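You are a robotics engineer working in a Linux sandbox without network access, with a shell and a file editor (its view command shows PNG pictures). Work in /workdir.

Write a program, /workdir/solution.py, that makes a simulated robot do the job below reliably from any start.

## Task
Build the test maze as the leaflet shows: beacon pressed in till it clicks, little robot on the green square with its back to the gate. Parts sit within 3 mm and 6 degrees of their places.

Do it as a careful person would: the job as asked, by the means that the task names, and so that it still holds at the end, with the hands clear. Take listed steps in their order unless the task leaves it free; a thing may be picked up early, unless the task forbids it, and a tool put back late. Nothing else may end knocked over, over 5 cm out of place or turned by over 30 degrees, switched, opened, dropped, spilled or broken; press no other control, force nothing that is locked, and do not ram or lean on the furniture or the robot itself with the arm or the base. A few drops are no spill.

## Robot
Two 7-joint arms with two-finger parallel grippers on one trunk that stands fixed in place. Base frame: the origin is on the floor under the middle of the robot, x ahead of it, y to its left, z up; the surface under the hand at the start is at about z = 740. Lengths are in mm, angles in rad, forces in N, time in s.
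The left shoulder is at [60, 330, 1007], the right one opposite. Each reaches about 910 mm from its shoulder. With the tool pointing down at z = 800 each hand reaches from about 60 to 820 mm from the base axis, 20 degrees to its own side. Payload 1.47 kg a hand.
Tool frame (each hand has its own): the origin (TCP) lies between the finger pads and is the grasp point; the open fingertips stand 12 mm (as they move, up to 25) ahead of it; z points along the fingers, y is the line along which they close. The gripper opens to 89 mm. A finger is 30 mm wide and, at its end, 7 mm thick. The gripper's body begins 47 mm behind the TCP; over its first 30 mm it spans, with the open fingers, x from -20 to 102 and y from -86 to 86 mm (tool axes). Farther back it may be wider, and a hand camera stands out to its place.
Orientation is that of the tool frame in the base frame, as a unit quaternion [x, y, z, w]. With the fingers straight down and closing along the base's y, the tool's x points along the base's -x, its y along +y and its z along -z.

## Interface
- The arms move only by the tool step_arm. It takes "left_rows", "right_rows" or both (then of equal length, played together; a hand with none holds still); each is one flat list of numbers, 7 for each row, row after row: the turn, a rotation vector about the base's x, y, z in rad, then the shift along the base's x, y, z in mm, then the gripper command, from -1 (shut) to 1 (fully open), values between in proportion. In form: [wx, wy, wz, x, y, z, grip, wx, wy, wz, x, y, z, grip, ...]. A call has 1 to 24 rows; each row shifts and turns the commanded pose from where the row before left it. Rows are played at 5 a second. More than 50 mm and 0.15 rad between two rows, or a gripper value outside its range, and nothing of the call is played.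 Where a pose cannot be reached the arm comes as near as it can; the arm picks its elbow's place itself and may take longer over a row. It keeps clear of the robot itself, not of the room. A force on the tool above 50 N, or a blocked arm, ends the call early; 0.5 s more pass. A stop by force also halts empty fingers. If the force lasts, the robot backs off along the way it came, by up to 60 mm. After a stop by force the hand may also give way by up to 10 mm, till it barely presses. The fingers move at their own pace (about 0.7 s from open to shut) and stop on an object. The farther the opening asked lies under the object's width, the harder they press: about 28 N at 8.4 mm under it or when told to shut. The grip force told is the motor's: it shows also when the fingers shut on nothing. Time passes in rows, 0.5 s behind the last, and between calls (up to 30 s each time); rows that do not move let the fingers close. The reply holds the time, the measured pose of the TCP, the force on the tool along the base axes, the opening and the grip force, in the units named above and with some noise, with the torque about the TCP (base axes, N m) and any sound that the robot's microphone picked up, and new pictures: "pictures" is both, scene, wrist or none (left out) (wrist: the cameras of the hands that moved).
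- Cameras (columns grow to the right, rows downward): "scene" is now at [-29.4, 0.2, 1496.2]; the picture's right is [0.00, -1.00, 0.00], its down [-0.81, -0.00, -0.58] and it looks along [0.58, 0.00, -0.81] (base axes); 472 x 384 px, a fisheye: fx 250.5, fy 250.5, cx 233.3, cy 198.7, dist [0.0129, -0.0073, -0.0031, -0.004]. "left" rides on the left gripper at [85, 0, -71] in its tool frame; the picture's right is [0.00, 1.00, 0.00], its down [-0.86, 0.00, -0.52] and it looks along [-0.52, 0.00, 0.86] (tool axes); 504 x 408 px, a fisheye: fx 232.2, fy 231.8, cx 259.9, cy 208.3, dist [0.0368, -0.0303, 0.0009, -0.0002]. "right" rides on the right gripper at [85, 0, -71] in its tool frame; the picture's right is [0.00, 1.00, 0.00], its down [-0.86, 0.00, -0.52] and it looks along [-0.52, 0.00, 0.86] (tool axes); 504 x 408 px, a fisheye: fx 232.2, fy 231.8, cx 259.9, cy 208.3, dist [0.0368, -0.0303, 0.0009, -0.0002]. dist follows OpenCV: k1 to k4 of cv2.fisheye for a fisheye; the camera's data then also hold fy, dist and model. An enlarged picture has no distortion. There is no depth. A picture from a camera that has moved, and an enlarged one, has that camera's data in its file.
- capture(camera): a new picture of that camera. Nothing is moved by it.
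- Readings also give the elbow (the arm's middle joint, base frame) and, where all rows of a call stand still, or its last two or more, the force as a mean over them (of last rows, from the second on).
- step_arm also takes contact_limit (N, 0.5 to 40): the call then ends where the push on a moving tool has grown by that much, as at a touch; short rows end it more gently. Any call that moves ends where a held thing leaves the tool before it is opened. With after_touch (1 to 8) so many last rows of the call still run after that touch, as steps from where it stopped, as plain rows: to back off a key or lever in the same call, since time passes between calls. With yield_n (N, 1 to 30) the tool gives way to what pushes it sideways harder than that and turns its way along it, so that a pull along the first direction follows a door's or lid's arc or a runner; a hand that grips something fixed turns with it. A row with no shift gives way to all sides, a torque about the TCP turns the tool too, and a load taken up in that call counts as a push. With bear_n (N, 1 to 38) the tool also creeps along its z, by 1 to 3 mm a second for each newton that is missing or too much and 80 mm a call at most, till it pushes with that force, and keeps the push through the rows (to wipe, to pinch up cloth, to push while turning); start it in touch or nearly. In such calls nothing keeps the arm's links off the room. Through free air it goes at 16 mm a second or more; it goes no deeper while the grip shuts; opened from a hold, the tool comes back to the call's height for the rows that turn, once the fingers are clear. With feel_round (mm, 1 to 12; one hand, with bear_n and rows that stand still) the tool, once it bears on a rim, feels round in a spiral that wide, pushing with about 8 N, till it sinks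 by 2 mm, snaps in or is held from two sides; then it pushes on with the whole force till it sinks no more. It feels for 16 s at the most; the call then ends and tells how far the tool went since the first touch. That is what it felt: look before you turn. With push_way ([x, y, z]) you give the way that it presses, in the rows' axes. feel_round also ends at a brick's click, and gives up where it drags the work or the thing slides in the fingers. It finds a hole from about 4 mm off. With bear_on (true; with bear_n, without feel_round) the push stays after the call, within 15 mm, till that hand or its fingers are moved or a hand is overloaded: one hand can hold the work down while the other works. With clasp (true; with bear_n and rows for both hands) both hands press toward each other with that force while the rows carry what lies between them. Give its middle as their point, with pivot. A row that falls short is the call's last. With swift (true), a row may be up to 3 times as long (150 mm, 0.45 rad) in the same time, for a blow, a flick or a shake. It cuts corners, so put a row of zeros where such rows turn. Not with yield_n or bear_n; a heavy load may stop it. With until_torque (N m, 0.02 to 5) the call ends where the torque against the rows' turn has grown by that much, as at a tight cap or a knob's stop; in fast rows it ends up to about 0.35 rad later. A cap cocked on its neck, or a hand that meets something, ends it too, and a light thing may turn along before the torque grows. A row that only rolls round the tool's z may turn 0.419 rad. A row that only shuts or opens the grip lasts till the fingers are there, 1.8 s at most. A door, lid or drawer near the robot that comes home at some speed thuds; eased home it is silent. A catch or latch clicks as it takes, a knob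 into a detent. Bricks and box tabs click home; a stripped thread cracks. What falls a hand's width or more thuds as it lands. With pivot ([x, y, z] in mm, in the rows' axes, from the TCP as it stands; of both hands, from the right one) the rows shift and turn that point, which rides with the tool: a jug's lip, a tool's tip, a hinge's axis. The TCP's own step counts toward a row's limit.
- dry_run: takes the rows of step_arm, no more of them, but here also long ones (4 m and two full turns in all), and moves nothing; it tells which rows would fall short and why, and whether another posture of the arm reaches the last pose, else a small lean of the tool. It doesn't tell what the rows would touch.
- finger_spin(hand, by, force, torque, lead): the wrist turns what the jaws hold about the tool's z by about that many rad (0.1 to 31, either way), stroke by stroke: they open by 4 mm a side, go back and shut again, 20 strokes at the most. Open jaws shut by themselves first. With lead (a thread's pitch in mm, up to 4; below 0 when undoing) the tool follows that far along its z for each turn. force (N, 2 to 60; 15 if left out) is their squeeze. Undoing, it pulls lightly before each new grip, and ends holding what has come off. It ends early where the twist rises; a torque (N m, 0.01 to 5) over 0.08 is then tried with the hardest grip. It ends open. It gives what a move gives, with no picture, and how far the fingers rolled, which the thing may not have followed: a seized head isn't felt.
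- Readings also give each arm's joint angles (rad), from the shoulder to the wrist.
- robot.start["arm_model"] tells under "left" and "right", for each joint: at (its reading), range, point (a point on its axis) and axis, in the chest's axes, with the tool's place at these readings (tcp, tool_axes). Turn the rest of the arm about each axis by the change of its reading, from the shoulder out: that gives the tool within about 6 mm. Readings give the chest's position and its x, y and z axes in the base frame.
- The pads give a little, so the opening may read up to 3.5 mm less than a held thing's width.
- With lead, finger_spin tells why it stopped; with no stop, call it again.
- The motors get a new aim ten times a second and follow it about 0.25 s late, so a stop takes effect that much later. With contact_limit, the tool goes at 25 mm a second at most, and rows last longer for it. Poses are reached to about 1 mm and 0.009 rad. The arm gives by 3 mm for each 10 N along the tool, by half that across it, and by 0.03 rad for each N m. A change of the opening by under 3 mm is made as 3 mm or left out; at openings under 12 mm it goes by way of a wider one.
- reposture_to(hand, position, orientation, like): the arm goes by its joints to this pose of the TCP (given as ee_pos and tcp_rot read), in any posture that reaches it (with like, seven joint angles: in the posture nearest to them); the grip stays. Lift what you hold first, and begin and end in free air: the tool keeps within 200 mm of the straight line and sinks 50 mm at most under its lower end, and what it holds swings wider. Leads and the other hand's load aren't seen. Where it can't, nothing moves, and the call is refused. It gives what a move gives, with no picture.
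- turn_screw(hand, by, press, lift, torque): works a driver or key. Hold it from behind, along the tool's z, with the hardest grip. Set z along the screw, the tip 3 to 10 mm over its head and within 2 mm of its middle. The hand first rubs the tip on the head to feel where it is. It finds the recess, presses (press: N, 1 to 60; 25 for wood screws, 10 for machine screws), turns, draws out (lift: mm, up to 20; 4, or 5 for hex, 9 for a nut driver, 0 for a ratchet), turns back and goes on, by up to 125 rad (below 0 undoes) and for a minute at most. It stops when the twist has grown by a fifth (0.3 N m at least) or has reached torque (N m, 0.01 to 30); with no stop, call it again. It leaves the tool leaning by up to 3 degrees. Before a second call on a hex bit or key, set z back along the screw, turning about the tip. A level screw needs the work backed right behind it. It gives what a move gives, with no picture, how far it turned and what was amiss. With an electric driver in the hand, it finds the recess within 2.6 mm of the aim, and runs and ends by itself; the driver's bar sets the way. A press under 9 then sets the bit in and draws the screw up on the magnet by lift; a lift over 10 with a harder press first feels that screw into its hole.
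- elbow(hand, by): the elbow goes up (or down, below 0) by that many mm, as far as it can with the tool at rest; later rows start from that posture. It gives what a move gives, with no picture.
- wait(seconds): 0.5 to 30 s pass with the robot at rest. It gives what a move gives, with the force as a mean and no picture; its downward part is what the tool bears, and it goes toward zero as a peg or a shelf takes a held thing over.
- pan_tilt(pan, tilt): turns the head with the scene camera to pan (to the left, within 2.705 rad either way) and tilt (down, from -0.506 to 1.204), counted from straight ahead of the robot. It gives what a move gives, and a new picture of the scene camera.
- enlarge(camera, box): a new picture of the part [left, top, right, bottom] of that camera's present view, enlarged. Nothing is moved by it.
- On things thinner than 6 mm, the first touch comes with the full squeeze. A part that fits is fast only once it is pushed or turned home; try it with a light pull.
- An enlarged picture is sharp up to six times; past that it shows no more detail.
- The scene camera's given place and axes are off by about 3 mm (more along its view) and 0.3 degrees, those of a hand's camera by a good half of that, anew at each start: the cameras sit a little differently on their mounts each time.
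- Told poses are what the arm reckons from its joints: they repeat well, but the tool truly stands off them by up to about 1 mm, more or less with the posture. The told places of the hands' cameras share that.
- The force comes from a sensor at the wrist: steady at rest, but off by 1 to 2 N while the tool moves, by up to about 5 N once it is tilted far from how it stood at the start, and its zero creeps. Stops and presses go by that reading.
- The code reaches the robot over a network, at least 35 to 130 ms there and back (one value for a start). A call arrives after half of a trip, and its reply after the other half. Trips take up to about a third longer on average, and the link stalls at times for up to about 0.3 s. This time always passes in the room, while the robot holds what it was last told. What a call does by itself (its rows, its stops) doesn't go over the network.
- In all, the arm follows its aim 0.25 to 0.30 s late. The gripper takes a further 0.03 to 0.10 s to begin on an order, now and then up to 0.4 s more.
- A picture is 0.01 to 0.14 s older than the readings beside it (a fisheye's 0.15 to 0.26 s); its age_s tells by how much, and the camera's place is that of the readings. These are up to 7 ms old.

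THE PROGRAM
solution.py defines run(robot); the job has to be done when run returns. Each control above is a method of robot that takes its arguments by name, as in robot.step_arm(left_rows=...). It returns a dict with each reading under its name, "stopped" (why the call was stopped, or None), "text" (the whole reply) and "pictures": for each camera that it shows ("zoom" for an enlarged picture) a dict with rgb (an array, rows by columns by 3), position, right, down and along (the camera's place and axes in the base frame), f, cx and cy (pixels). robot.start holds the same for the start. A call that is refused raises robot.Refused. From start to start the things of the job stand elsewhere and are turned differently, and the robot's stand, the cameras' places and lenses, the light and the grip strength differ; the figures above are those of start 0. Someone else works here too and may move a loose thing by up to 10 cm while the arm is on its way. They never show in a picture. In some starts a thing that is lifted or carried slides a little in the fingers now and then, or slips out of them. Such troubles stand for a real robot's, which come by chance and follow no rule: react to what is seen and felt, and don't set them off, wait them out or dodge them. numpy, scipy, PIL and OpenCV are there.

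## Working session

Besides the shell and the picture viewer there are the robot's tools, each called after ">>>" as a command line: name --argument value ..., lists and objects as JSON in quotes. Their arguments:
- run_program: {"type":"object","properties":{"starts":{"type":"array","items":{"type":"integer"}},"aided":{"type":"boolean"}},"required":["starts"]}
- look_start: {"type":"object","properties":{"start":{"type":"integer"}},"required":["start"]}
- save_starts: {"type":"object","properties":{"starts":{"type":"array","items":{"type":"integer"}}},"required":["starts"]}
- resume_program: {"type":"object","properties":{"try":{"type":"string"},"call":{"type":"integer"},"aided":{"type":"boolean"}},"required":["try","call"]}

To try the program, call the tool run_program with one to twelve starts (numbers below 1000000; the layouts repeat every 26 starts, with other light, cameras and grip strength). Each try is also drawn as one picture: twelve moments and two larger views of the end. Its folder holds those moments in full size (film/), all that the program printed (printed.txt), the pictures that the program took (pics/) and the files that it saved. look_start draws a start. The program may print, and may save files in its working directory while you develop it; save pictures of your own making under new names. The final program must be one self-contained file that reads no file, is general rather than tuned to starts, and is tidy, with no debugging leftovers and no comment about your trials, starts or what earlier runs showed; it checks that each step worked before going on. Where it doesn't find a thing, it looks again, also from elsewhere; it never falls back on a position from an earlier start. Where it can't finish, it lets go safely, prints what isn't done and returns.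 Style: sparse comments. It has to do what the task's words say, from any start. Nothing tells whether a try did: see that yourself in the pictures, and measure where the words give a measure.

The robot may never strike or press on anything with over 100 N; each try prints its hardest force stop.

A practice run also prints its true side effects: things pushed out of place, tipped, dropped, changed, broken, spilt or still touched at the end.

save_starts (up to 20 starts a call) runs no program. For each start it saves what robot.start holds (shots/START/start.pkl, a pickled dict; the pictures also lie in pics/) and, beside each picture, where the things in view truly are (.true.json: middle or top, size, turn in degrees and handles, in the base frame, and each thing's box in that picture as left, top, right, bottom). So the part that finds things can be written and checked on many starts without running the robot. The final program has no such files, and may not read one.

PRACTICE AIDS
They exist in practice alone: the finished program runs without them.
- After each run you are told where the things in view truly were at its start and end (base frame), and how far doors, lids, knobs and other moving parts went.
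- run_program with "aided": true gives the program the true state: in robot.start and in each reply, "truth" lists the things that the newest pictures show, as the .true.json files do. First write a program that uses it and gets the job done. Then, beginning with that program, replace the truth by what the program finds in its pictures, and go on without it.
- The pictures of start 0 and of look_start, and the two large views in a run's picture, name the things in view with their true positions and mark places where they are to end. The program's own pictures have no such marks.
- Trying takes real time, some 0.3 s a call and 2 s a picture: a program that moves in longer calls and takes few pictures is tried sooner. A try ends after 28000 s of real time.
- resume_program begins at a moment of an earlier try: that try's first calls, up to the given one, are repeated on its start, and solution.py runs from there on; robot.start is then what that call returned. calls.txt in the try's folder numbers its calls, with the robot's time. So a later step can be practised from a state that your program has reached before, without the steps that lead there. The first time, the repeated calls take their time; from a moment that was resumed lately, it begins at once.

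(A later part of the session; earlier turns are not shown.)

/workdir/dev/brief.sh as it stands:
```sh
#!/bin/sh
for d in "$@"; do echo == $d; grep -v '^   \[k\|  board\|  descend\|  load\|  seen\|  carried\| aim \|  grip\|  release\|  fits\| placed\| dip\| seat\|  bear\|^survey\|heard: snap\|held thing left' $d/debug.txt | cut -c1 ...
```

>>> run_program --starts '[104,105,106,108,109,110,113,114,116]' --aided true

```text
start 104: the program ran to its end; ended at 870 s after 551 calls; force stops 0; side effects: none; picture: runs/037_start104/film.png
truly, at the start (base frame, mm): maze post middle [413.0, 236.0, 763.0], turned 91.0 degrees; maze post middle [562.0, 420.0, 763.0], turned -31.0 degrees; maze post middle [638.0, 397.0, 763.0], turned -11.0 degrees; maze post middle [707.0, 224.0, 763.0], turned 160.0 degrees; maze post middle [746.0, 238.0, 763.0], turned -23.0 degrees; maze post middle [439.0, 303.0, 763.0], turned 137.0 degrees; maze wall middle [389.0, -220.0, 758.0], turned 60.0 degrees; maze wall middle [698.0, -238.0, 763.0], turned -59.0 degrees; maze wall middle [874.0, -180.0, 758.0], turned 118.0 degrees; maze wall middle [480.0, -211.0, 758.0], turned 35.0 degrees; maze wall middle [376.0, -325.0, 758.0], turned 87.0 degrees; maze wall middle [786.0, -277.0, 758.0], turned -78.0 degrees; green gate middle [464.0, -304.0, 758.0], turned -93.0 degrees; little robot middle [530.0, 497.0, 766.0], turned 47.0 degrees; beacon middle [435.0, 416.0, 752.0], turned -176.0 degrees; post holder middle [600.0, 300.0, 748.0], turned -90.0 degrees
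truly, at the end (base frame, mm): maze post middle [574.0, -84.0, 768.0], turned -1.0 degrees; maze post middle [574.0, 84.0, 768.0], turned 0.0 degrees; maze post middle [658.0, 84.0, 768.0], turned 0.0 degrees; maze post middle [658.0, -84.0, 768.0], turned -180.0 degrees; maze post middle [658.0, 0.0, 768.0], turned 0.0 degrees; maze post middle [574.0, 0.0, 768.0], turned -179.0 degrees; maze wall middle [659.0, 42.0, 773.0], turned 90.0 degrees; maze wall middle [658.0, 126.0, 773.0], turned -90.0 degrees; maze wall middle [617.0, 0.0, 773.0], turned 0.0 degrees; maze wall middle [532.0, 84.0, 773.0], turned 0.0 degrees; maze wall middle [658.0, -126.0, 773.0], turned -90.0 degrees; maze wall middle [575.0, -42.0, 773.0], turned -90.0 degrees; green gate middle [490.0, 126.0, 773.0], turned -90.0 degrees; little robot middle [533.0, 125.0, 781.0], turned -90.0 degrees; beacon middle [700.0, 126.0, 781.0], turned 118.0 degrees
The post slipped out.
real 888 cpu 74 calls 552 clock 870

start 105: the program ran to its end; ended at 969 s after 655 calls; force stops 0; side effects: none; picture: runs/037_start105/film.png
truly, at the start (base frame, mm): maze post middle [748.0, 246.0, 763.0], turned 142.0 degrees; maze post middle [675.0, 217.0, 763.0], turned 169.0 degrees; maze post middle [642.0, 451.0, 763.0], turned 90.0 degrees; maze post middle [447.0, 315.0, 763.0], turned -40.0 degrees; maze post middle [555.0, 427.0, 763.0], turned 101.0 degrees; maze post middle [600.0, 421.0, 763.0], turned 86.0 degrees; maze wall middle [418.0, 63.0, 758.0], turned -100.0 degrees; maze wall middle [367.0, -252.0, 758.0], turned -115.0 degrees; maze wall middle [552.0, -223.0, 758.0], turned 159.0 degrees; maze wall middle [721.0, -432.0, 758.0], turned 73.0 degrees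; maze wall middle [895.0, -265.0, 758.0], turned -113.0 degrees; maze wall middle [748.0, -223.0, 762.0], turned 74.0 degrees; green gate middle [534.0, -372.0, 745.0], turned -175.0 degrees; little robot middle [401.0, 368.0, 766.0], turned -82.0 degrees; beacon middle [557.0, 203.0, 752.0], turned 88.0 degrees; wall holder middle [615.0, -300.0, 747.0], turned -90.0 degrees
truly, at the end (base frame, mm): maze post middle [574.0, -84.0, 768.0], turned 90.0 degrees; maze post middle [658.0, -84.0, 768.0], turned -180.0 degrees; maze post middle [574.0, 84.0, 768.0], turned 90.0 degrees; maze post middle [658.0, 0.0, 768.0], turned 90.0 degrees; maze post middle [658.0, 84.0, 768.0], turned 90.0 degrees; maze post middle [574.0, 0.0, 768.0], turned 89.0 degrees; maze wall middle [658.0, 126.0, 773.0], turned -90.0 degrees; maze wall middle [617.0, 0.0, 773.0], turned 0.0 degrees; maze wall middle [658.0, 42.0, 773.0], turned -90.0 degrees; maze wall middle [658.0, -126.0, 773.0], turned 90.0 degrees; maze wall middle [574.0, -43.0, 773.0], turned -90.0 degrees; maze wall middle [532.0, 84.0, 773.0], turned 180.0 degrees; green gate middle [490.0, 126.0, 773.0], turned 90.0 degrees; little robot middle [534.0, 126.0, 781.0], turned -91.0 degrees; beacon middle [700.0, 126.0, 781.0], turned -170.0 degrees
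The wall slipped out.
The gate does not go in.
real 1054 cpu 85 calls 656 clock 969

start 106: the program ran to its end; ended at 1015 s after 605 calls; force stops 0; side effects: none; picture: runs/037_start106/film.png
truly, at the start (base frame, mm): maze post middle [547.0, 422.0, 763.0], turned 140.0 degrees; maze post middle [655.0, 450.0, 763.0], turned -129.0 degrees; maze post middle [589.0, 395.0, 763.0], turned 64.0 degrees; maze post middle [396.0, 38.0, 763.0], turned -135.0 degrees; maze post middle [608.0, 214.0, 763.0], turned -92.0 degrees; maze post middle [502.0, 425.0, 763.0], turned 134.0 degrees; maze wall middle [439.0, -296.0, 745.0], turned -62.0 degrees; maze wall middle [536.0, -439.0, 758.0], turned -132.0 degrees; maze wall middle [868.0, -225.0, 758.0], turned 136.0 degrees; maze wall middle [368.0, -129.0, 758.0], turned 113.0 degrees; maze wall middle [488.0, -227.0, 758.0], turned 1.0 degrees; maze wall middle [632.0, -384.0, 758.0], turned 170.0 degrees; green gate middle [711.0, -221.0, 758.0], turned -8.0 degrees; little robot middle [338.0, 115.0, 766.0], turned 171.0 degrees; beacon middle [762.0, 351.0, 752.0], turned 24.0 degrees; wall holder middle [615.0, -300.0, 747.0], turned -90.0 degrees
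truly, at the end (base frame, mm): maze post middle [574.0, 0.0, 768.0], turned 90.0 degrees; maze post middle [574.0, 84.0, 768.0], turned -180.0 degrees; maze post middle [658.0, 0.0, 768.0], turned 90.0 degrees; maze post middle [658.0, -84.0, 768.0], turned 90.0 degrees; maze post middle [574.0, -84.0, 768.0], turned 0.0 degrees; maze post middle [658.0, 84.0, 768.0], turned 90.0 degrees; maze wall middle [617.0, 0.0, 773.0], turned 0.0 degrees; maze wall middle [659.0, -126.0, 773.0], turned -90.0 degrees; maze wall middle [575.0, -42.0, 773.0], turned 90.0 degrees; maze wall middle [659.0, 126.0, 773.0], turned 90.0 degrees; maze wall middle [659.0, 42.0, 773.0], turned 90.0 degrees; maze wall middle [533.0, 84.0, 773.0], turned -180.0 degrees; green gate middle [490.0, 126.0, 773.0], turned 90.0 degrees; little robot middle [533.0, 126.0, 781.0], turned -90.0 degrees; beacon middle [700.0, 126.0, 781.0], turned -153.0 degrees
real 1049 cpu 101 calls 606 clock 1015

start 108: the program ran to its end; ended at 925 s after 569 calls; force stops 0; side effects: none; picture: runs/037_start108/film.png
truly, at the start (base frame, mm): maze post middle [452.0, 195.0, 763.0], turned 55.0 degrees; maze post middle [581.0, 174.0, 748.0], turned -129.0 degrees; maze post middle [698.0, 172.0, 763.0], turned 147.0 degrees; maze post middle [778.0, 123.0, 763.0], turned -138.0 degrees; maze post middle [788.0, -30.0, 763.0], turned 47.0 degrees; maze post middle [316.0, 286.0, 763.0], turned -76.0 degrees; maze wall middle [445.0, -269.0, 758.0], turned 60.0 degrees; maze wall middle [722.0, -271.0, 758.0], turned -166.0 degrees; maze wall middle [442.0, -84.0, 758.0], turned -45.0 degrees; maze wall middle [550.0, -449.0, 758.0], turned -136.0 degrees; maze wall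 middle [611.0, -459.0, 758.0], turned 84.0 degrees; maze wall middle [540.0, -283.0, 763.0], turned -56.0 degrees; green gate middle [366.0, -343.0, 758.0], turned 143.0 degrees; little robot middle [658.0, 444.0, 766.0], turned 144.0 degrees; wall holder middle [615.0, -350.0, 747.0], turned -90.0 degrees; post holder middle [600.0, 250.0, 748.0], turned -90.0 degrees
truly, at the end (base frame, mm): maze post middle [658.0, 34.0, 768.0], turned 90.0 degrees; maze post middle [574.0, -50.0, 768.0], turned 0.0 degrees; maze post middle [658.0, -50.0, 768.0], turned -180.0 degrees; maze post middle [574.0, -134.0, 768.0], turned 179.0 degrees; maze post middle [658.0, -134.0, 768.0], turned 0.0 degrees; maze post middle [574.0, 34.0, 768.0], turned -90.0 degrees; maze wall middle [532.0, 34.0, 773.0], turned 0.0 degrees; maze wall middle [659.0, -8.0, 773.0], turned -90.0 degrees; maze wall middle [658.0, 75.0, 773.0], turned -90.0 degrees; maze wall middle [658.0, -176.0, 773.0], turned -90.0 degrees; maze wall middle [575.0, -92.0, 773.0], turned 90.0 degrees; maze wall middle [617.0, -50.0, 773.0], turned 0.0 degrees; green gate middle [490.0, 76.0, 773.0], turned -90.0 degrees; little robot middle [534.0, 76.0, 781.0], turned -91.0 degrees; beacon middle [700.0, 76.0, 781.0], turned -157.0 degrees
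The grasp of the post at [581, 174, 747] failed.
real 961 cpu 93 calls 570 clock 925

start 109: the program ran to its end; ended at 858 s after 533 calls; force stops 0; side effects: none; picture: runs/037_start109/film.png
truly, at the start (base frame, mm): maze post middle [696.0, 392.0, 763.0], turned 35.0 degrees; maze post middle [460.0, 404.0, 763.0], turned -139.0 degrees; maze post middle [765.0, 254.0, 763.0], turned 154.0 degrees; maze post middle [397.0, 54.0, 763.0], turned 81.0 degrees; maze post middle [771.0, 152.0, 763.0], turned 75.0 degrees; maze post middle [776.0, -65.0, 763.0], turned 81.0 degrees; maze wall middle [386.0, -121.0, 758.0], turned 13.0 degrees; maze wall middle [520.0, -251.0, 765.0], turned 80.0 degrees; maze wall middle [447.0, -300.0, 762.0], turned -35.0 degrees; maze wall middle [793.0, -310.0, 745.0], turned 63.0 degrees; maze wall middle [678.0, -214.0, 758.0], turned -168.0 degrees; maze wall middle [529.0, -410.0, 758.0], turned -117.0 degrees; green gate middle [610.0, -366.0, 763.0], turned 78.0 degrees; little robot middle [567.0, 479.0, 766.0], turned 18.0 degrees; beacon middle [420.0, 149.0, 752.0], turned 71.0 degrees; wall holder middle [615.0, -300.0, 747.0], turned -90.0 degrees
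truly, at the end (base frame, mm): maze post middle [658.0, 84.0, 768.0], turned 0.0 degrees; maze post middle [574.0, 84.0, 768.0], turned 180.0 degrees; maze post middle [574.0, 0.0, 768.0], turned 90.0 degrees; maze post middle [574.0, -84.0, 768.0], turned -91.0 degrees; maze post middle [658.0, 0.0, 768.0], turned 90.0 degrees; maze post middle [658.0, -84.0, 768.0], turned 90.0 degrees; maze wall middle [659.0, 126.0, 773.0], turned 90.0 degrees; maze wall middle [659.0, 42.0, 773.0], turned 90.0 degrees; maze wall middle [617.0, 0.0, 773.0], turned 180.0 degrees; maze wall middle [575.0, -42.0, 773.0], turned -90.0 degrees; maze wall middle [533.0, 84.0, 773.0], turned -180.0 degrees; maze wall middle [658.0, -126.0, 773.0], turned -90.0 degrees; green gate middle [490.0, 126.0, 773.0], turned -90.0 degrees; little robot middle [533.0, 125.0, 781.0], turned -90.0 degrees; beacon middle [700.0, 126.0, 781.0], turned -119.0 degrees
real 882 cpu 80 calls 534 clock 858

start 110: the program ran to its end; ended at 1291 s after 784 calls; force stops 0; side effects: none; picture: runs/037_start110/film.png
truly, at the start (base frame, mm): maze post middle [477.0, 379.0, 763.0], turned -88.0 degrees; maze post middle [561.0, 311.0, 748.0], turned -16.0 degrees; maze post middle [729.0, 344.0, 763.0], turned -134.0 degrees; maze post middle [569.0, 530.0, 763.0], turned 99.0 degrees; maze post middle [717.0, 298.0, 763.0], turned 80.0 degrees; maze post middle [527.0, 502.0, 763.0], turned 78.0 degrees; maze wall middle [537.0, -134.0, 758.0], turned 1.0 degrees; maze wall middle [724.0, -320.0, 758.0], turned -17.0 degrees; maze wall middle [611.0, -316.0, 758.0], turned -32.0 degrees; maze wall middle [358.0, 29.0, 758.0], turned -20.0 degrees; maze wall middle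 [853.0, -232.0, 758.0], turned 85.0 degrees; maze wall middle [797.0, -265.0, 758.0], turned -114.0 degrees; green gate middle [416.0, -160.0, 758.0], turned 0.0 degrees; little robot middle [700.0, 568.0, 766.0], turned -45.0 degrees; beacon middle [397.0, 303.0, 752.0], turned -28.0 degrees; post holder middle [600.0, 400.0, 748.0], turned -90.0 degrees
truly, at the end (base frame, mm): maze post middle [574.0, 100.0, 768.0], turned -89.0 degrees; maze post middle [574.0, 16.0, 768.0], turned 90.0 degrees; maze post middle [658.0, 100.0, 768.0], turned -90.0 degrees; maze post middle [574.0, 184.0, 768.0], turned 90.0 degrees; maze post middle [658.0, 16.0, 768.0], turned 90.0 degrees; maze post middle [658.0, 184.0, 768.0], turned 90.0 degrees; maze wall middle [532.0, 184.0, 773.0], turned 0.0 degrees; maze wall middle [574.0, 58.0, 773.0], turned 90.0 degrees; maze wall middle [617.0, 100.0, 773.0], turned 0.0 degrees; maze wall middle [658.0, 226.0, 773.0], turned 90.0 degrees; maze wall middle [658.0, -26.0, 773.0], turned 90.0 degrees; maze wall middle [658.0, 142.0, 773.0], turned -90.0 degrees; green gate middle [490.0, 226.0, 773.0], turned -90.0 degrees; little robot middle [534.0, 226.0, 781.0], turned -90.0 degrees; beacon middle [700.0, 226.0, 781.0], turned 89.0 degrees
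The post slipped out.
The wall slipped out.
The wall slipped out.
The wall slipped out.
real 1423 cpu 138 calls 785 clock 1291

start 113: the program ran to its end; ended at 901 s after 584 calls; force stops 0; side effects: none; picture: runs/037_start113/film.png
truly, at the start (base frame, mm): maze post middle [376.0, 324.0, 763.0], turned 68.0 degrees; maze post middle [396.0, 21.0, 763.0], turned -17.0 degrees; maze post middle [407.0, 170.0, 763.0], turned 24.0 degrees; maze post middle [769.0, 302.0, 763.0], turned -112.0 degrees; maze post middle [471.0, 317.0, 763.0], turned 159.0 degrees; maze post middle [532.0, 347.0, 763.0], turned 18.0 degrees; maze wall middle [336.0, -390.0, 758.0], turned 155.0 degrees; maze wall middle [414.0, -199.0, 758.0], turned -79.0 degrees; maze wall middle [527.0, -429.0, 758.0], turned -137.0 degrees; maze wall middle [770.0, -254.0, 758.0], turned -173.0 degrees; maze wall middle [647.0, -457.0, 758.0], turned -17.0 degrees; maze wall middle [885.0, -303.0, 758.0], turned -112.0 degrees; green gate middle [440.0, -351.0, 758.0], turned 112.0 degrees; little robot middle [389.0, 252.0, 766.0], turned 176.0 degrees; beacon middle [578.0, 151.0, 752.0], turned -102.0 degrees; wall holder middle [615.0, -350.0, 747.0], turned -90.0 degrees
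truly, at the end (base frame, mm): maze post middle [658.0, 34.0, 768.0], turned -179.0 degrees; maze post middle [658.0, -134.0, 768.0], turned -180.0 degrees; maze post middle [574.0, -134.0, 768.0], turned 0.0 degrees; maze post middle [658.0, -50.0, 768.0], turned -90.0 degrees; maze post middle [574.0, -50.0, 768.0], turned -180.0 degrees; maze post middle [574.0, 34.0, 768.0], turned 0.0 degrees; maze wall middle [617.0, -50.0, 773.0], turned -1.0 degrees; maze wall middle [658.0, 76.0, 773.0], turned 90.0 degrees; maze wall middle [575.0, -92.0, 773.0], turned -90.0 degrees; maze wall middle [533.0, 34.0, 773.0], turned 0.0 degrees; maze wall middle [658.0, -176.0, 773.0], turned 90.0 degrees; maze wall middle [659.0, -8.0, 773.0], turned -90.0 degrees; green gate middle [490.0, 76.0, 773.0], turned -90.0 degrees; little robot middle [534.0, 76.0, 781.0], turned -91.0 degrees; beacon middle [700.0, 76.0, 781.0], turned -141.0 degrees
The wall does not go in.
real 976 cpu 74 calls 585 clock 902

start 114: the program ran to its end; ended at 673 s after 516 calls; force stops 0; side effects: none; picture: runs/037_start114/film.png
truly, at the start (base frame, mm): maze post middle [602.0, 392.0, 763.0], turned 58.0 degrees; maze post middle [532.0, 430.0, 763.0], turned -30.0 degrees; maze post middle [736.0, 245.0, 763.0], turned 23.0 degrees; maze post middle [463.0, 442.0, 763.0], turned 0.0 degrees; maze post middle [419.0, 102.0, 763.0], turned 51.0 degrees; maze post middle [623.0, 206.0, 766.0], turned 52.0 degrees; maze wall middle [543.0, -217.0, 758.0], turned 17.0 degrees; maze wall middle [394.0, -329.0, 758.0], turned 91.0 degrees; maze wall middle [717.0, -210.0, 758.0], turned 6.0 degrees; maze wall middle [394.0, -180.0, 758.0], turned 140.0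 degrees; maze wall middle [753.0, -335.0, 766.0], turned -176.0 degrees; maze wall middle [713.0, -408.0, 758.0], turned -163.0 degrees; green gate middle [400.0, -80.0, 758.0], turned -91.0 degrees; little robot middle [654.0, 491.0, 766.0], turned -14.0 degrees; beacon middle [780.0, 160.0, 752.0], turned -94.0 degrees; post holder middle [600.0, 300.0, 748.0], turned -90.0 degrees
truly, at the end (base frame, mm): maze post middle [574.0, 0.0, 768.0], turned 90.0 degrees; maze post middle [658.0, 84.0, 768.0], turned 0.0 degrees; maze post middle [658.0, 0.0, 768.0], turned 0.0 degrees; maze post middle [574.0, 84.0, 768.0], turned 0.0 degrees; maze post middle [658.0, -84.0, 768.0], turned -90.0 degrees; maze post middle [574.0, -84.0, 768.0], turned 89.0 degrees; maze wall middle [543.0, -217.0, 758.0], turned 17.0 degrees; maze wall middle [394.0, -329.0, 758.0], turned 91.0 degrees; maze wall middle [717.0, -210.0, 758.0], turned 6.0 degrees; maze wall middle [394.0, -180.0, 758.0], turned 140.0 degrees; maze wall middle [753.0, -335.0, 766.0], turned -176.0 degrees; maze wall middle [713.0, -408.0, 758.0], turned -163.0 degrees; green gate middle [400.0, -80.0, 758.0], turned -91.0 degrees; little robot middle [654.0, 491.0, 766.0], turned -14.0 degrees; beacon middle [679.0, 108.0, 767.0], turned -93.0 degrees
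The beacon slipped out.
A beacon is not to be seen.
A beacon is not to be seen.
A beacon is not to be seen.
A beacon is not to be seen.
The beacon slipped out.
Not in place: 1 x beacon, 3 x wall, 3 x wall, 1 x robot, 1 x gate.
The beacon was not heard to click.
real 846 cpu 130 calls 517 clock 673

start 116: the program ran to its end; ended at 916 s after 570 calls; force stops 0; side effects: none; picture: runs/037_start116/film.png
truly, at the start (base frame, mm): maze post middle [778.0, 445.0, 763.0], turned 125.0 degrees; maze post middle [533.0, 557.0, 763.0], turned 26.0 degrees; maze post middle [550.0, 448.0, 763.0], turned -61.0 degrees; maze post middle [335.0, 367.0, 763.0], turned 141.0 degrees; maze post middle [345.0, 85.0, 763.0], turned 29.0 degrees; maze post middle [435.0, -25.0, 763.0], turned 92.0 degrees; maze wall middle [484.0, -157.0, 758.0], turned 157.0 degrees; maze wall middle [443.0, -253.0, 762.0], turned 22.0 degrees; maze wall middle [593.0, -183.0, 745.0], turned 174.0 degrees; maze wall middle [469.0, -319.0, 758.0], turned 179.0 degrees; maze wall middle [696.0, -161.0, 758.0], turned 35.0 degrees; maze wall middle [631.0, -347.0, 758.0], turned 73.0 degrees; green gate middle [338.0, -28.0, 758.0], turned -153.0 degrees; little robot middle [326.0, 179.0, 766.0], turned -53.0 degrees; beacon middle [644.0, 275.0, 752.0], turned 61.0 degrees; post holder middle [600.0, 350.0, 748.0], turned -90.0 degrees
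truly, at the end (base frame, mm): maze post middle [574.0, 50.0, 768.0], turned 91.0 degrees; maze post middle [574.0, 134.0, 768.0], turned 0.0 degrees; maze post middle [658.0, 134.0, 768.0], turned -90.0 degrees; maze post middle [658.0, 50.0, 768.0], turned -90.0 degrees; maze post middle [574.0, -34.0, 768.0], turned 180.0 degrees; maze post middle [658.0, -34.0, 768.0], turned 0.0 degrees; maze wall middle [659.0, 176.0, 773.0], turned 90.0 degrees; maze wall middle [659.0, 92.0, 773.0], turned -90.0 degrees; maze wall middle [617.0, 51.0, 773.0], turned 0.0 degrees; maze wall middle [574.0, 8.0, 773.0], turned -89.0 degrees; maze wall middle [532.0, 134.0, 773.0], turned 0.0 degrees; maze wall middle [658.0, -76.0, 773.0], turned 90.0 degrees; green gate middle [490.0, 176.0, 773.0], turned 90.0 degrees; little robot middle [533.0, 177.0, 781.0], turned -90.0 degrees; beacon middle [700.0, 176.0, 781.0], turned 83.0 degrees
real 996 cpu 84 calls 571 clock 916
```

```bash
cd /workdir && ls && wc -l src/*.py && sh dev/brief.sh runs/037_start114 | head -150
```

```text
dev
old
pics
runs
shots
solution.py
src
start0
   116 src/10_geometry.py
   300 src/20_shapes.py
   373 src/30_vision.py
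   150 src/40_arm.py
   373 src/45_scene.py
   160 src/50_rig.py
   334 src/60_plan.py
   681 src/70_job.py
  2487 total
== runs/037_start114
      >> the left tool went since the first touch: [-1.3, 0.6, -0.7]
      >> stopped in row 2 (left hand): it sank and bears again, or is held from two sides; the commanded pose is now the measured one
 felt [0.67 0.05 1.33]
MOVE beacon at [780, 162, 751] 90 [('left', 72, 0, 6.0), ('left', 24, 0, 3.1)] 300.8
MOVE beacon at [501, 455, 751] 90 [('left', 24, 0, 3.4)] 350.1
!! The beacon slipped out.
!! A beacon is not to be seen.
!! A beacon is not to be seen.
!! A beacon is not to be seen.
!! A beacon is not to be seen.
MOVE beacon at [695, 115, 766] 90 [('left', 24, 0, 0.7), ('left', 24, 0, 2.6)] 587.6
MOVE beacon at [500, 451, 751] 90 [('left', 24, 0, 2.6)] 634.2
!! The beacon slipped out.
!! Not in place: 1 x beacon, 3 x wall, 3 x wall, 1 x robot, 1 x gate.
!! The beacon was not heard to click.
!! real 846 cpu 130 calls 517 clock 673
```

```bash
cd /workdir && cat src/10_geometry.py src/20_shapes.py
```

```text
"""Builds the test maze from its leaflet: posts, beacon, walls, little robot, gate."""
import collections
import contextlib
import itertools

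import cv2
import numpy as np
from scipy.spatial import ConvexHull
from scipy.spatial.transform import Rotation

X, Y, Z = np.eye(3)
HANDS = ('left', 'right')
RNG = np.random.default_rng(0)


# ---------------------------------------------------------------- frames

def frame(p=(0, 0, 0), R=None):
    """A 4 x 4 pose, or a stack of them."""
    p = np.asarray(p, float)
    R = np.eye(3) if R is None else np.asarray(R)
    T = np.zeros(np.broadcast_shapes(p.shape[:-1], R.shape[:-2]) + (4, 4))
    T[..., :3, :3], T[..., :3, 3], T[..., 3, 3] = R, p, 1
    return T


def rotation(vector):
    vector = np.asarray(vector, float)
    return Rotation.from_rotvec(vector.reshape(-1, 3)).as_matrix().reshape(vector.shape + (3,))


def turn(axis, degrees):
    return frame(R=rotation(np.radians(degrees)[..., None] * axis))


def rotvec(R):
    return Rotation.from_matrix(R.reshape(-1, 3, 3)).as_rotvec().reshape(R.shape[:-1])


def inverse(T):
    R = np.swapaxes(T[..., :3, :3], -1, -2)
    return frame(-(R @ T[..., :3, 3:])[..., 0], R)


def apply(T, points):
    return points @ np.swapaxes(T[..., :3, :3], -1, -2) + T[..., None, :3, 3]


def shifted(T, vector):
    return frame(vector) @ T


def nudged(T, steps, about):
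    """T shifted by steps[..., :3] and turned by steps[..., 3:] about a point."""
    R = rotation(steps[..., 3:])
    return frame(about + steps[..., :3] - R @ about, R) @ T


def difference(A, B):
    """The shift and the rotation vector that take pose B to pose A."""
    return A[..., :3, 3] - B[..., :3, 3], rotvec(A[..., :3, :3] @ np.swapaxes(B[..., :3, :3], -1, -2))


def apart(A, B):
    """About how far, in mm, two poses put a thing of a part's size apart."""
    shift, twist = difference(A, B)
    return norm(shift) + 40 * norm(twist)


def distinct(poses, count, spacing):
    """The first few poses that are not close to an earlier one."""
    chosen = []
    while len(poses) and len(chosen) < count:
        chosen.append(poses[0])
        poses = poses[apart(poses, poses[0]) > spacing]
    return chosen


def norm(v):
    return np.linalg.norm(v, axis=-1)


def unit(v):
    return v / (norm(v)[..., None] + 1e-12)


def ramp(value, low, high):
    return np.clip((value - low) / (high - low), 0, 1)


def combinations(*values):
    return np.array(list(itertools.product(*values)), float)


def heading(T):
    return np.degrees(np.arctan2(T[1, 0], T[0, 0]))


def lean(T):
    return np.degrees(np.arccos(np.clip(T[..., 2, 2], -1, 1)))


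def levelled(T):
    return frame(T[:3, 3]) @ turn(Z, heading(T))


def pointing_down(position, yaw):
    return frame(position) @ turn(Z, yaw) @ turn(Y, 180)


def around(point, radius, height):
    """Points that bound an upright cylinder about a point."""
    angles = np.arange(8) * np.pi / 4
    return point + np.array([(radius * np.cos(a), radius * np.sin(a), z) for a in angles for z in span(height)])


# ---------------------------------------------------------------- shapes

GREY, RED, GREEN, YELLOW, ORANGE, BLUE, WOOD, DARK, PLAIN = range(9)
PITCH, SLAB, HEIGHT, PEG = 84.0, 15.0, 36.0, 10.0


class Solid:
    """A convex piece with one colour, and perhaps another on top."""

    def __init__(self, points, colour, top=None):
        self.points = np.array(points, float)
        planes = ConvexHull(self.points).equations
        self.planes = planes[np.unique(planes.round(4) + 0.0, axis=0, return_index=True)[1]]
        on = abs(self.planes[:, :3] @ self.points.T + self.planes[:, 3:]) < 1e-4
        self.faces, self.edges = [], []
        for plane, mask in zip(self.planes, on):
            normal, corners = plane[:3], self.points[mask]
            spokes = corners - corners.mean(0)
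            order = np.argsort(np.arctan2(np.cross(spokes[0], spokes) @ normal, spokes @ spokes[0]))
            self.faces.append((corners[order], normal, top if top is not None and normal[2] > 0.99 else colour))
        for i, j in itertools.combinations(range(len(on)), 2):
            ends = self.points[on[i] & on[j]]
            if len(ends) >= 2:
                along = ends @ np.cross(self.planes[i, :3], self.planes[j, :3])
                self.edges.append((ends[[along.argmin(), along.argmax()]], self.planes[i, :3], self.planes[j, :3]))


def ring(x, y, z):
    return [(a, b, z) for a in x for b in y]


def block(x, y, z, colour, top=None):
    return Solid(ring(x, y, z[0]) + ring(x, y, z[1]), colour, top)


def prism(outline, z, colour):
    return Solid([(x, y, h) for x, y in outline for h in z], colour)


def lathe(profile, colour, T=np.eye(4), sides=36):
    angles = np.arange(sides) * 2 * np.pi / sides
    points = [(r * np.cos(a), r * np.sin(a), z) for r, z in profile for a in angles]
    return Solid(apply(T, np.array(points)), colour)


def span(half, middle=0.0):
    return middle - half, middle + half


def boxes_of(*extents):
    """Boxes, given by their x, y and z ranges, as poses and half sizes."""
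    extents = np.sort(np.array(extents, float), -1)
    return frame(extents.mean(-1)), (extents[..., 1] - extents[..., 0]) / 2


class Shape:
    """Convex solids, sampled along their edges and over their faces, and boxes that bound them."""

    def __init__(self, solids, extents, spacing=2.0):
        self.solids = solids
        self.boxes, self.halves = boxes_of(*extents)
        self.corners = np.vstack([s.points for s in solids])
        self.middle = (self.corners.min(0) + self.corners.max(0)) / 2
        self.radius = norm(self.corners - self.middle).max()
        count = max(len(s.planes) for s in solids)
        self.planes = np.array([s.planes[np.arange(count) % len(s.planes)] for s in solids])
        edges, spots = [], []
        for solid in solids:
            for (a, b), left, right in solid.edges:
                n = max(1, round(norm(b - a) / spacing))
                for t in (np.arange(n) + 0.5) / n:
                    edges.append([*(a + t * (b - a)), *unit(b - a), *left, *right, norm(b - a) / n])
            for corners, normal, colour in solid.faces:
                if colour < DARK:
                    spots += [[*p, *normal, area, colour] for p, area in face_spots(corners, normal, 2 * spacing)]
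        edges, spots = np.array(edges), np.array(spots).reshape(-1, 8)
        self.edges = edges[~self.inside(edges[:, :3] + 0.03 * unit(edges[:, 6:9] + edges[:, 9:12]))]
        self.spots = spots[~self.inside(spots[:, :3] + 0.03 * spots[:, 3:6])]

    def inside(self, points):
        inside = np.zeros(len(points), bool)
        for solid in self.solids:
            inside |= (points @ solid.planes[:, :3].T + solid.planes[:, 3]).max(1) < -0.005
        return inside


def face_spots(corners, normal, spacing):
    sides = np.roll(corners, -1, 0) - corners
    u = unit(sides[norm(sides).argmax()])
    axes = np.array([u, np.cross(normal, u)])
    flat = (corners - corners[0]) @ axes.T
    low, size = flat.min(0), np.ptp(flat, axis=0)
    counts = np.maximum(1, np.round(size / spacing)).astype(int)
    grid = (np.indices(counts).reshape(2, -1).T + 0.5) / counts * size + low
    points = corners[0] + grid @ axes
    keep = (np.cross(sides, points[:, None] - corners) @ normal).min(1) > -1e-6
    return [(p, size.prod() / counts.prod()) for p in points[keep]]


def post_solids(x=0.0, y=0.0, peg=True):
    solids = [block(span(4.5, x), span(4.5, y), (0, 35), GREY, RED)]
    for a, b in itertools.product((-1, 1), repeat=2):
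        wide = (x + 2.4 * a, x + 8 * a), (y + 2.4 * b, y + 8 * b)
        narrow = (x + 3.5 * a, x + 8 * a), (y + 3.5 * b, y + 8 * b)
        solids.append(Solid(ring(*wide, 0) + ring(*wide, 34.8) + ring(*narrow, HEIGHT), GREY))
    if peg:
        solids.append(Solid(ring(span(5), span(5), 0) + ring(span(5), span(5), -8.5)
                            + ring(span(3.5), span(3.5), -PEG), GREY))
    return solids


def wall_shape(side, top):
    solids = [block(span(33.4), span(5), (0, HEIGHT), side, top)]
    for a in (-1, 1):
        solids.append(Solid(ring((33.4 * a, 37 * a), span(2), 34.7) + ring((33.4 * a, 37 * a), span(2), 5.2)
                            + ring((33.4 * a, 34.5 * a), span(1), 1.2), side))
    return Shape(solids, [(span(33.4), span(5), (0, HEIGHT)), (span(37), span(2), (0, HEIGHT))])


def beacon_shape():
    return Shape([lathe([(11.1, 0), (11.9, 0.8), (11.9, 46.6), (11.1, 47.4)], YELLOW),
                  lathe([(9.35, 47.4), (9.35, 55), (7.2, 60), (3.7, 62)], ORANGE, sides=20),
                  lathe([(4.8, 0), (4.8, -7.3), (3, -9.8)], DARK, sides=12)],
                 [(span(12), span(12), (0, 47.5)), (span(9), span(9), (47.5, 62)), (span(5), span(5), (-PEG, 0))])


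def robot_shape():
    plate = [(x, y * s) for x, y in ((-25.5, 16), (13.7, 16), (25.5, 8)) for s in (-1, 1)]
    solids = [block((-21.5, 8.2), span(11.8), (5, 51.2), BLUE), prism(plate, (3.4, 5), BLUE),
              block((-19.7, -8.2), span(4), (51.2, 52), GREY),
              prism([(-8.2, -10.3), (-8.2, 10.3), (6.4, 0)], (51.2, 52), GREY)]
    for s in (-1, 1):
        solids.append(lathe([(11, -2.3), (11, 2.3)], DARK, frame((-8.5, 19.7 * s, 11)) @ turn(X, 90), 16))
        sensor = apply(frame((17.3, 6.6 * s, 0)) @ turn(Z, 22 * s), combinations(span(3.2), span(2.3), (5, 11)))
        solids.append(Solid(sensor, DARK))
    return Shape(solids, [((-21.7, 8.3), span(12), (0, 52)), (span(11, -8.5), span(22.5), (0, 22)),
                          (span(25.5), span(16), (0, 9))])


def node(row, column):
    """A grid point in the board's frame; rows count from the gate's side, columns from the left."""
    return np.array([(row - 1.5) * PITCH, (2 - column) * PITCH, 0])


def slot(a, b):
    return frame((node(*a) + node(*b)) / 2) @ turn(Z, 90 * (a[0] == b[0]))


NODES = list(itertools.product(range(4), range(5)))
HOLES = [n for n in NODES if 0 < n[0] < 3 and 0 < n[1] < 4]
LINKS = [(a, b) for a in NODES for b in ((a[0] + 1, a[1]), (a[0], a[1] + 1)) if b in NODES]
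INNER = [link for link in LINKS if link[0] in HOLES or link[1] in HOLES]
GATEWAY = ((0, 0), (0, 1))
START, SOCKET = node(0.5, 0.5), node(2.5, 0.5)


def board_shape():
    solids = [block(span(144), span(186), (-SLAB, 0), DARK)]
    extents = [(span(144), span(186), (-SLAB, 0))]
    for s in (-1, 1):
        extents += [(span(11), (186 * s, 206 * s), (-SLAB, 3 - SLAB)), (span(5), span(5, 196 * s), (-SLAB, 6 - SLAB))]
        solids.append(block(*extents[-2], PLAIN))
    for n in NODES:
        x, y, _ = node(*n)
        if n in HOLES:
            solids.append(block(span(5.3, x), span(5.3, y), (0, 0.02), DARK))
        else:
            solids += post_solids(x, y, peg=False)
            extents.append((span(8, x), span(8, y), (0, HEIGHT)))
    for a, b in LINKS:
        if (a, b) not in INNER + [GATEWAY]:
            x, y, _ = slot(a, b)[:3, 3]
            halves = (5, 33.4) if a[0] == b[0] else (33.4, 5)
            extents.append((span(halves[0], x), span(halves[1], y), (0, HEIGHT)))
            solids.append(block(*extents[-1], GREY, RED))
    for (x, y, _), half, z, colour in ((START, 31, 0.02, GREEN), (SOCKET, 31, 0.02, YELLOW),
                                       (SOCKET, 15, 0.06, DARK), (SOCKET, 5.3, 0.1, DARK)):
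        solids.append(block(span(half, x), span(half, y), (z - 0.02, z), colour))
    return Shape(solids, extents, spacing=4.0)


def leaflet_shape():
    """A sheet on a wedge; z runs up the sheet. Only its margin has a sure colour, which ends at its edge."""
    shape = Shape([Solid([(x, y, z) for x, z in ((0, 0), (0, 297), (4, -2), (133, 74)) for y in span(210)], GREY)],
                  [((0, 133), span(210), (-3, 297))], spacing=4.0)
    _, y, z, facing = shape.spots[:, :4].T
    sides, foot = shape.spots[(facing < -0.99) & (abs(y) > 202)], shape.spots[(facing < -0.99) & (z < 8)]
    beyond = np.vstack([sides, foot]) * (1, 1, 1, 1, 1, 1, -1, 1)
    beyond[:len(sides), 1] += 8 * np.sign(sides[:, 1])
    beyond[len(sides):, 2] -= 8
    shape.spots = np.vstack([sides, foot, beyond])
    shape.edges = shape.edges[shape.edges[:, 0] < 0.1]
    return shape


def plain_shape(extent, colour, spacing, extents=None):
    return Shape([block(*extent, colour)], extents or [extent], spacing)


SHAPES = {
    'post': Shape(post_solids(), [(span(8), span(8), (0, HEIGHT)), (span(5), span(5), (-PEG, 0))]),
    'wall': wall_shape(GREY, RED),
    'gate': wall_shape(GREEN, GREEN),
    'beacon': beacon_shape(),
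    'robot': robot_shape(),
    'board': board_shape(),
    'post holder': plain_shape((span(100), span(50), (0, 16)), WOOD, 6),
    'wall holder': plain_shape((span(139), span(44), (0, 8)), WOOD, 6,
                               [(span(139), span(44), (0, 8)), (span(133), span(30), (0, 14))]),
    'leaflet': leaflet_shape(),
}
PARTS = {'post': 6, 'wall': 6, 'gate': 1, 'beacon': 1, 'robot': 1}
SYMMETRY = {'post': 4, 'wall': 2, 'gate': 2, 'beacon': 180, 'robot': 1}


def twins(kind, pose):
    """The poses in which a part looks the same."""
    return pose @ turn(Z, np.arange(SYMMETRY[kind]) * 360 / SYMMETRY[kind])


def nearest_twin(kind, pose, other):
    poses = twins(kind, pose)
    return poses[norm(difference(poses, other)[1]).argmin()]


def misfit(kind, pose, place):
    """How far a part is from a place, in mm and in degrees."""
    pose, middle = nearest_twin(kind, pose, place), SHAPES[kind].middle[None]
    return norm(apply(pose, middle) - apply(place, middle))[0], np.degrees(norm(difference(pose, place)[1]))


class Thing:
    def __init__(self, kind, pose, shape=None):
        self.kind, self.pose, self.shape = kind, pose, shape or SHAPES[kind]
        self.goal, self.misses = None, []
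        self.score, self.quality = 0.0, 0.0

    @property
    def middle(self):
        return apply(self.pose, self.shape.middle[None])[0]

    def __str__(self):
        return f'{self.kind} at {self.middle.round().astype(int).tolist()}'


def boxes_in(things):
    if not things:
        return np.zeros((0, 4, 4)), np.zeros((0, 3))
    return (np.concatenate([t.pose @ t.shape.boxes for t in things]),
            np.concatenate([t.shape.halves for t in things]))


def clearance(boxes, halves, others, cap=10.0, sweep=(0, 0, 0)):
    """The gap, up to cap, between each set of boxes and some things, all along a straight sweep."""
    least = np.full(len(boxes), cap)
    if not len(boxes):
        return least
    fixed, sizes = boxes_in(others)
    halves, sweep = np.broadcast_to(halves, boxes.shape[:-2] + (3,)), np.broadcast_to(sweep, (len(boxes), 3))
    extent, fixed_extent = ((abs(b[..., :3, :3]) @ h[..., None])[..., 0] for b, h in ((boxes, halves), (fixed, sizes)))
    low = boxes[..., :3, 3] - extent - cap + np.minimum(sweep, 0)[:, None]
    high = boxes[..., :3, 3] + extent + cap + np.maximum(sweep, 0)[:, None]
    fixed_low, fixed_high = fixed[:, :3, 3] - fixed_extent, fixed[:, :3, 3] + fixed_extent
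    for j in np.flatnonzero(((low.min((0, 1)) < fixed_high) & (high.max((0, 1)) > fixed_low)).all(1)):
        n, k = np.nonzero(((low < fixed_high[j]) & (high > fixed_low[j])).all(2) & (least > -6)[:, None])
        A, way = inverse(fixed[j]) @ boxes[n, k], sweep[n] @ fixed[j, :3, :3]
        gaps = separation(A, halves[n, k], sizes[j], way, np.eye(3))
        close = gaps < cap
        n, k, A, way = n[close], k[close], A[close], way[close]
        own = np.swapaxes(A[:, :3, :3], 1, 2)
        edges = np.concatenate([np.broadcast_to(np.eye(3), own.shape), unit(way)[:, None]], 1)
        axes = np.concatenate([own, np.cross(own[:, :, None], edges[:, None]).reshape(-1, 12, 3)], 1)
        np.minimum.at(least, n, np.maximum(gaps[close], separation(A, halves[n, k], sizes[j], way, axes)))
    return least


def separation(boxes, halves, size, sweep, axes):
    """The widest gap along any of the axes between swept boxes and a box about the origin."""
    usable, axes = norm(axes) > 0.05, unit(axes)
    reach = (abs(axes @ boxes[:, :3, :3]) @ halves[..., None])[..., 0] + abs(axes) @ size
    apart, way = (axes @ boxes[:, :3, 3:])[..., 0], (axes @ sweep[..., None])[..., 0]
    return np.where(usable, np.maximum(apart + np.minimum(way, 0), -apart - np.maximum(way, 0)) - reach, -1e9).max(1)


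def part_clearance(kind, poses, others, **options):
    return clearance(poses[:, None] @ SHAPES[kind].boxes, SHAPES[kind].halves, others, **options)


def distance(points, things):
    """How far each point is from the nearest of some things."""
    least = np.full(points.shape[:-1], 1e4)
    for box, half in zip(*boxes_in(things)):
        least = np.minimum(least, norm(np.maximum(abs((points - box[:3, 3]) @ box[:3, :3]) - half, 0)))
    return least


def bottoms(boxes, halves):
    return boxes[..., 2, 3] - (abs(boxes[..., 2, :3]) * halves).sum(-1)
```

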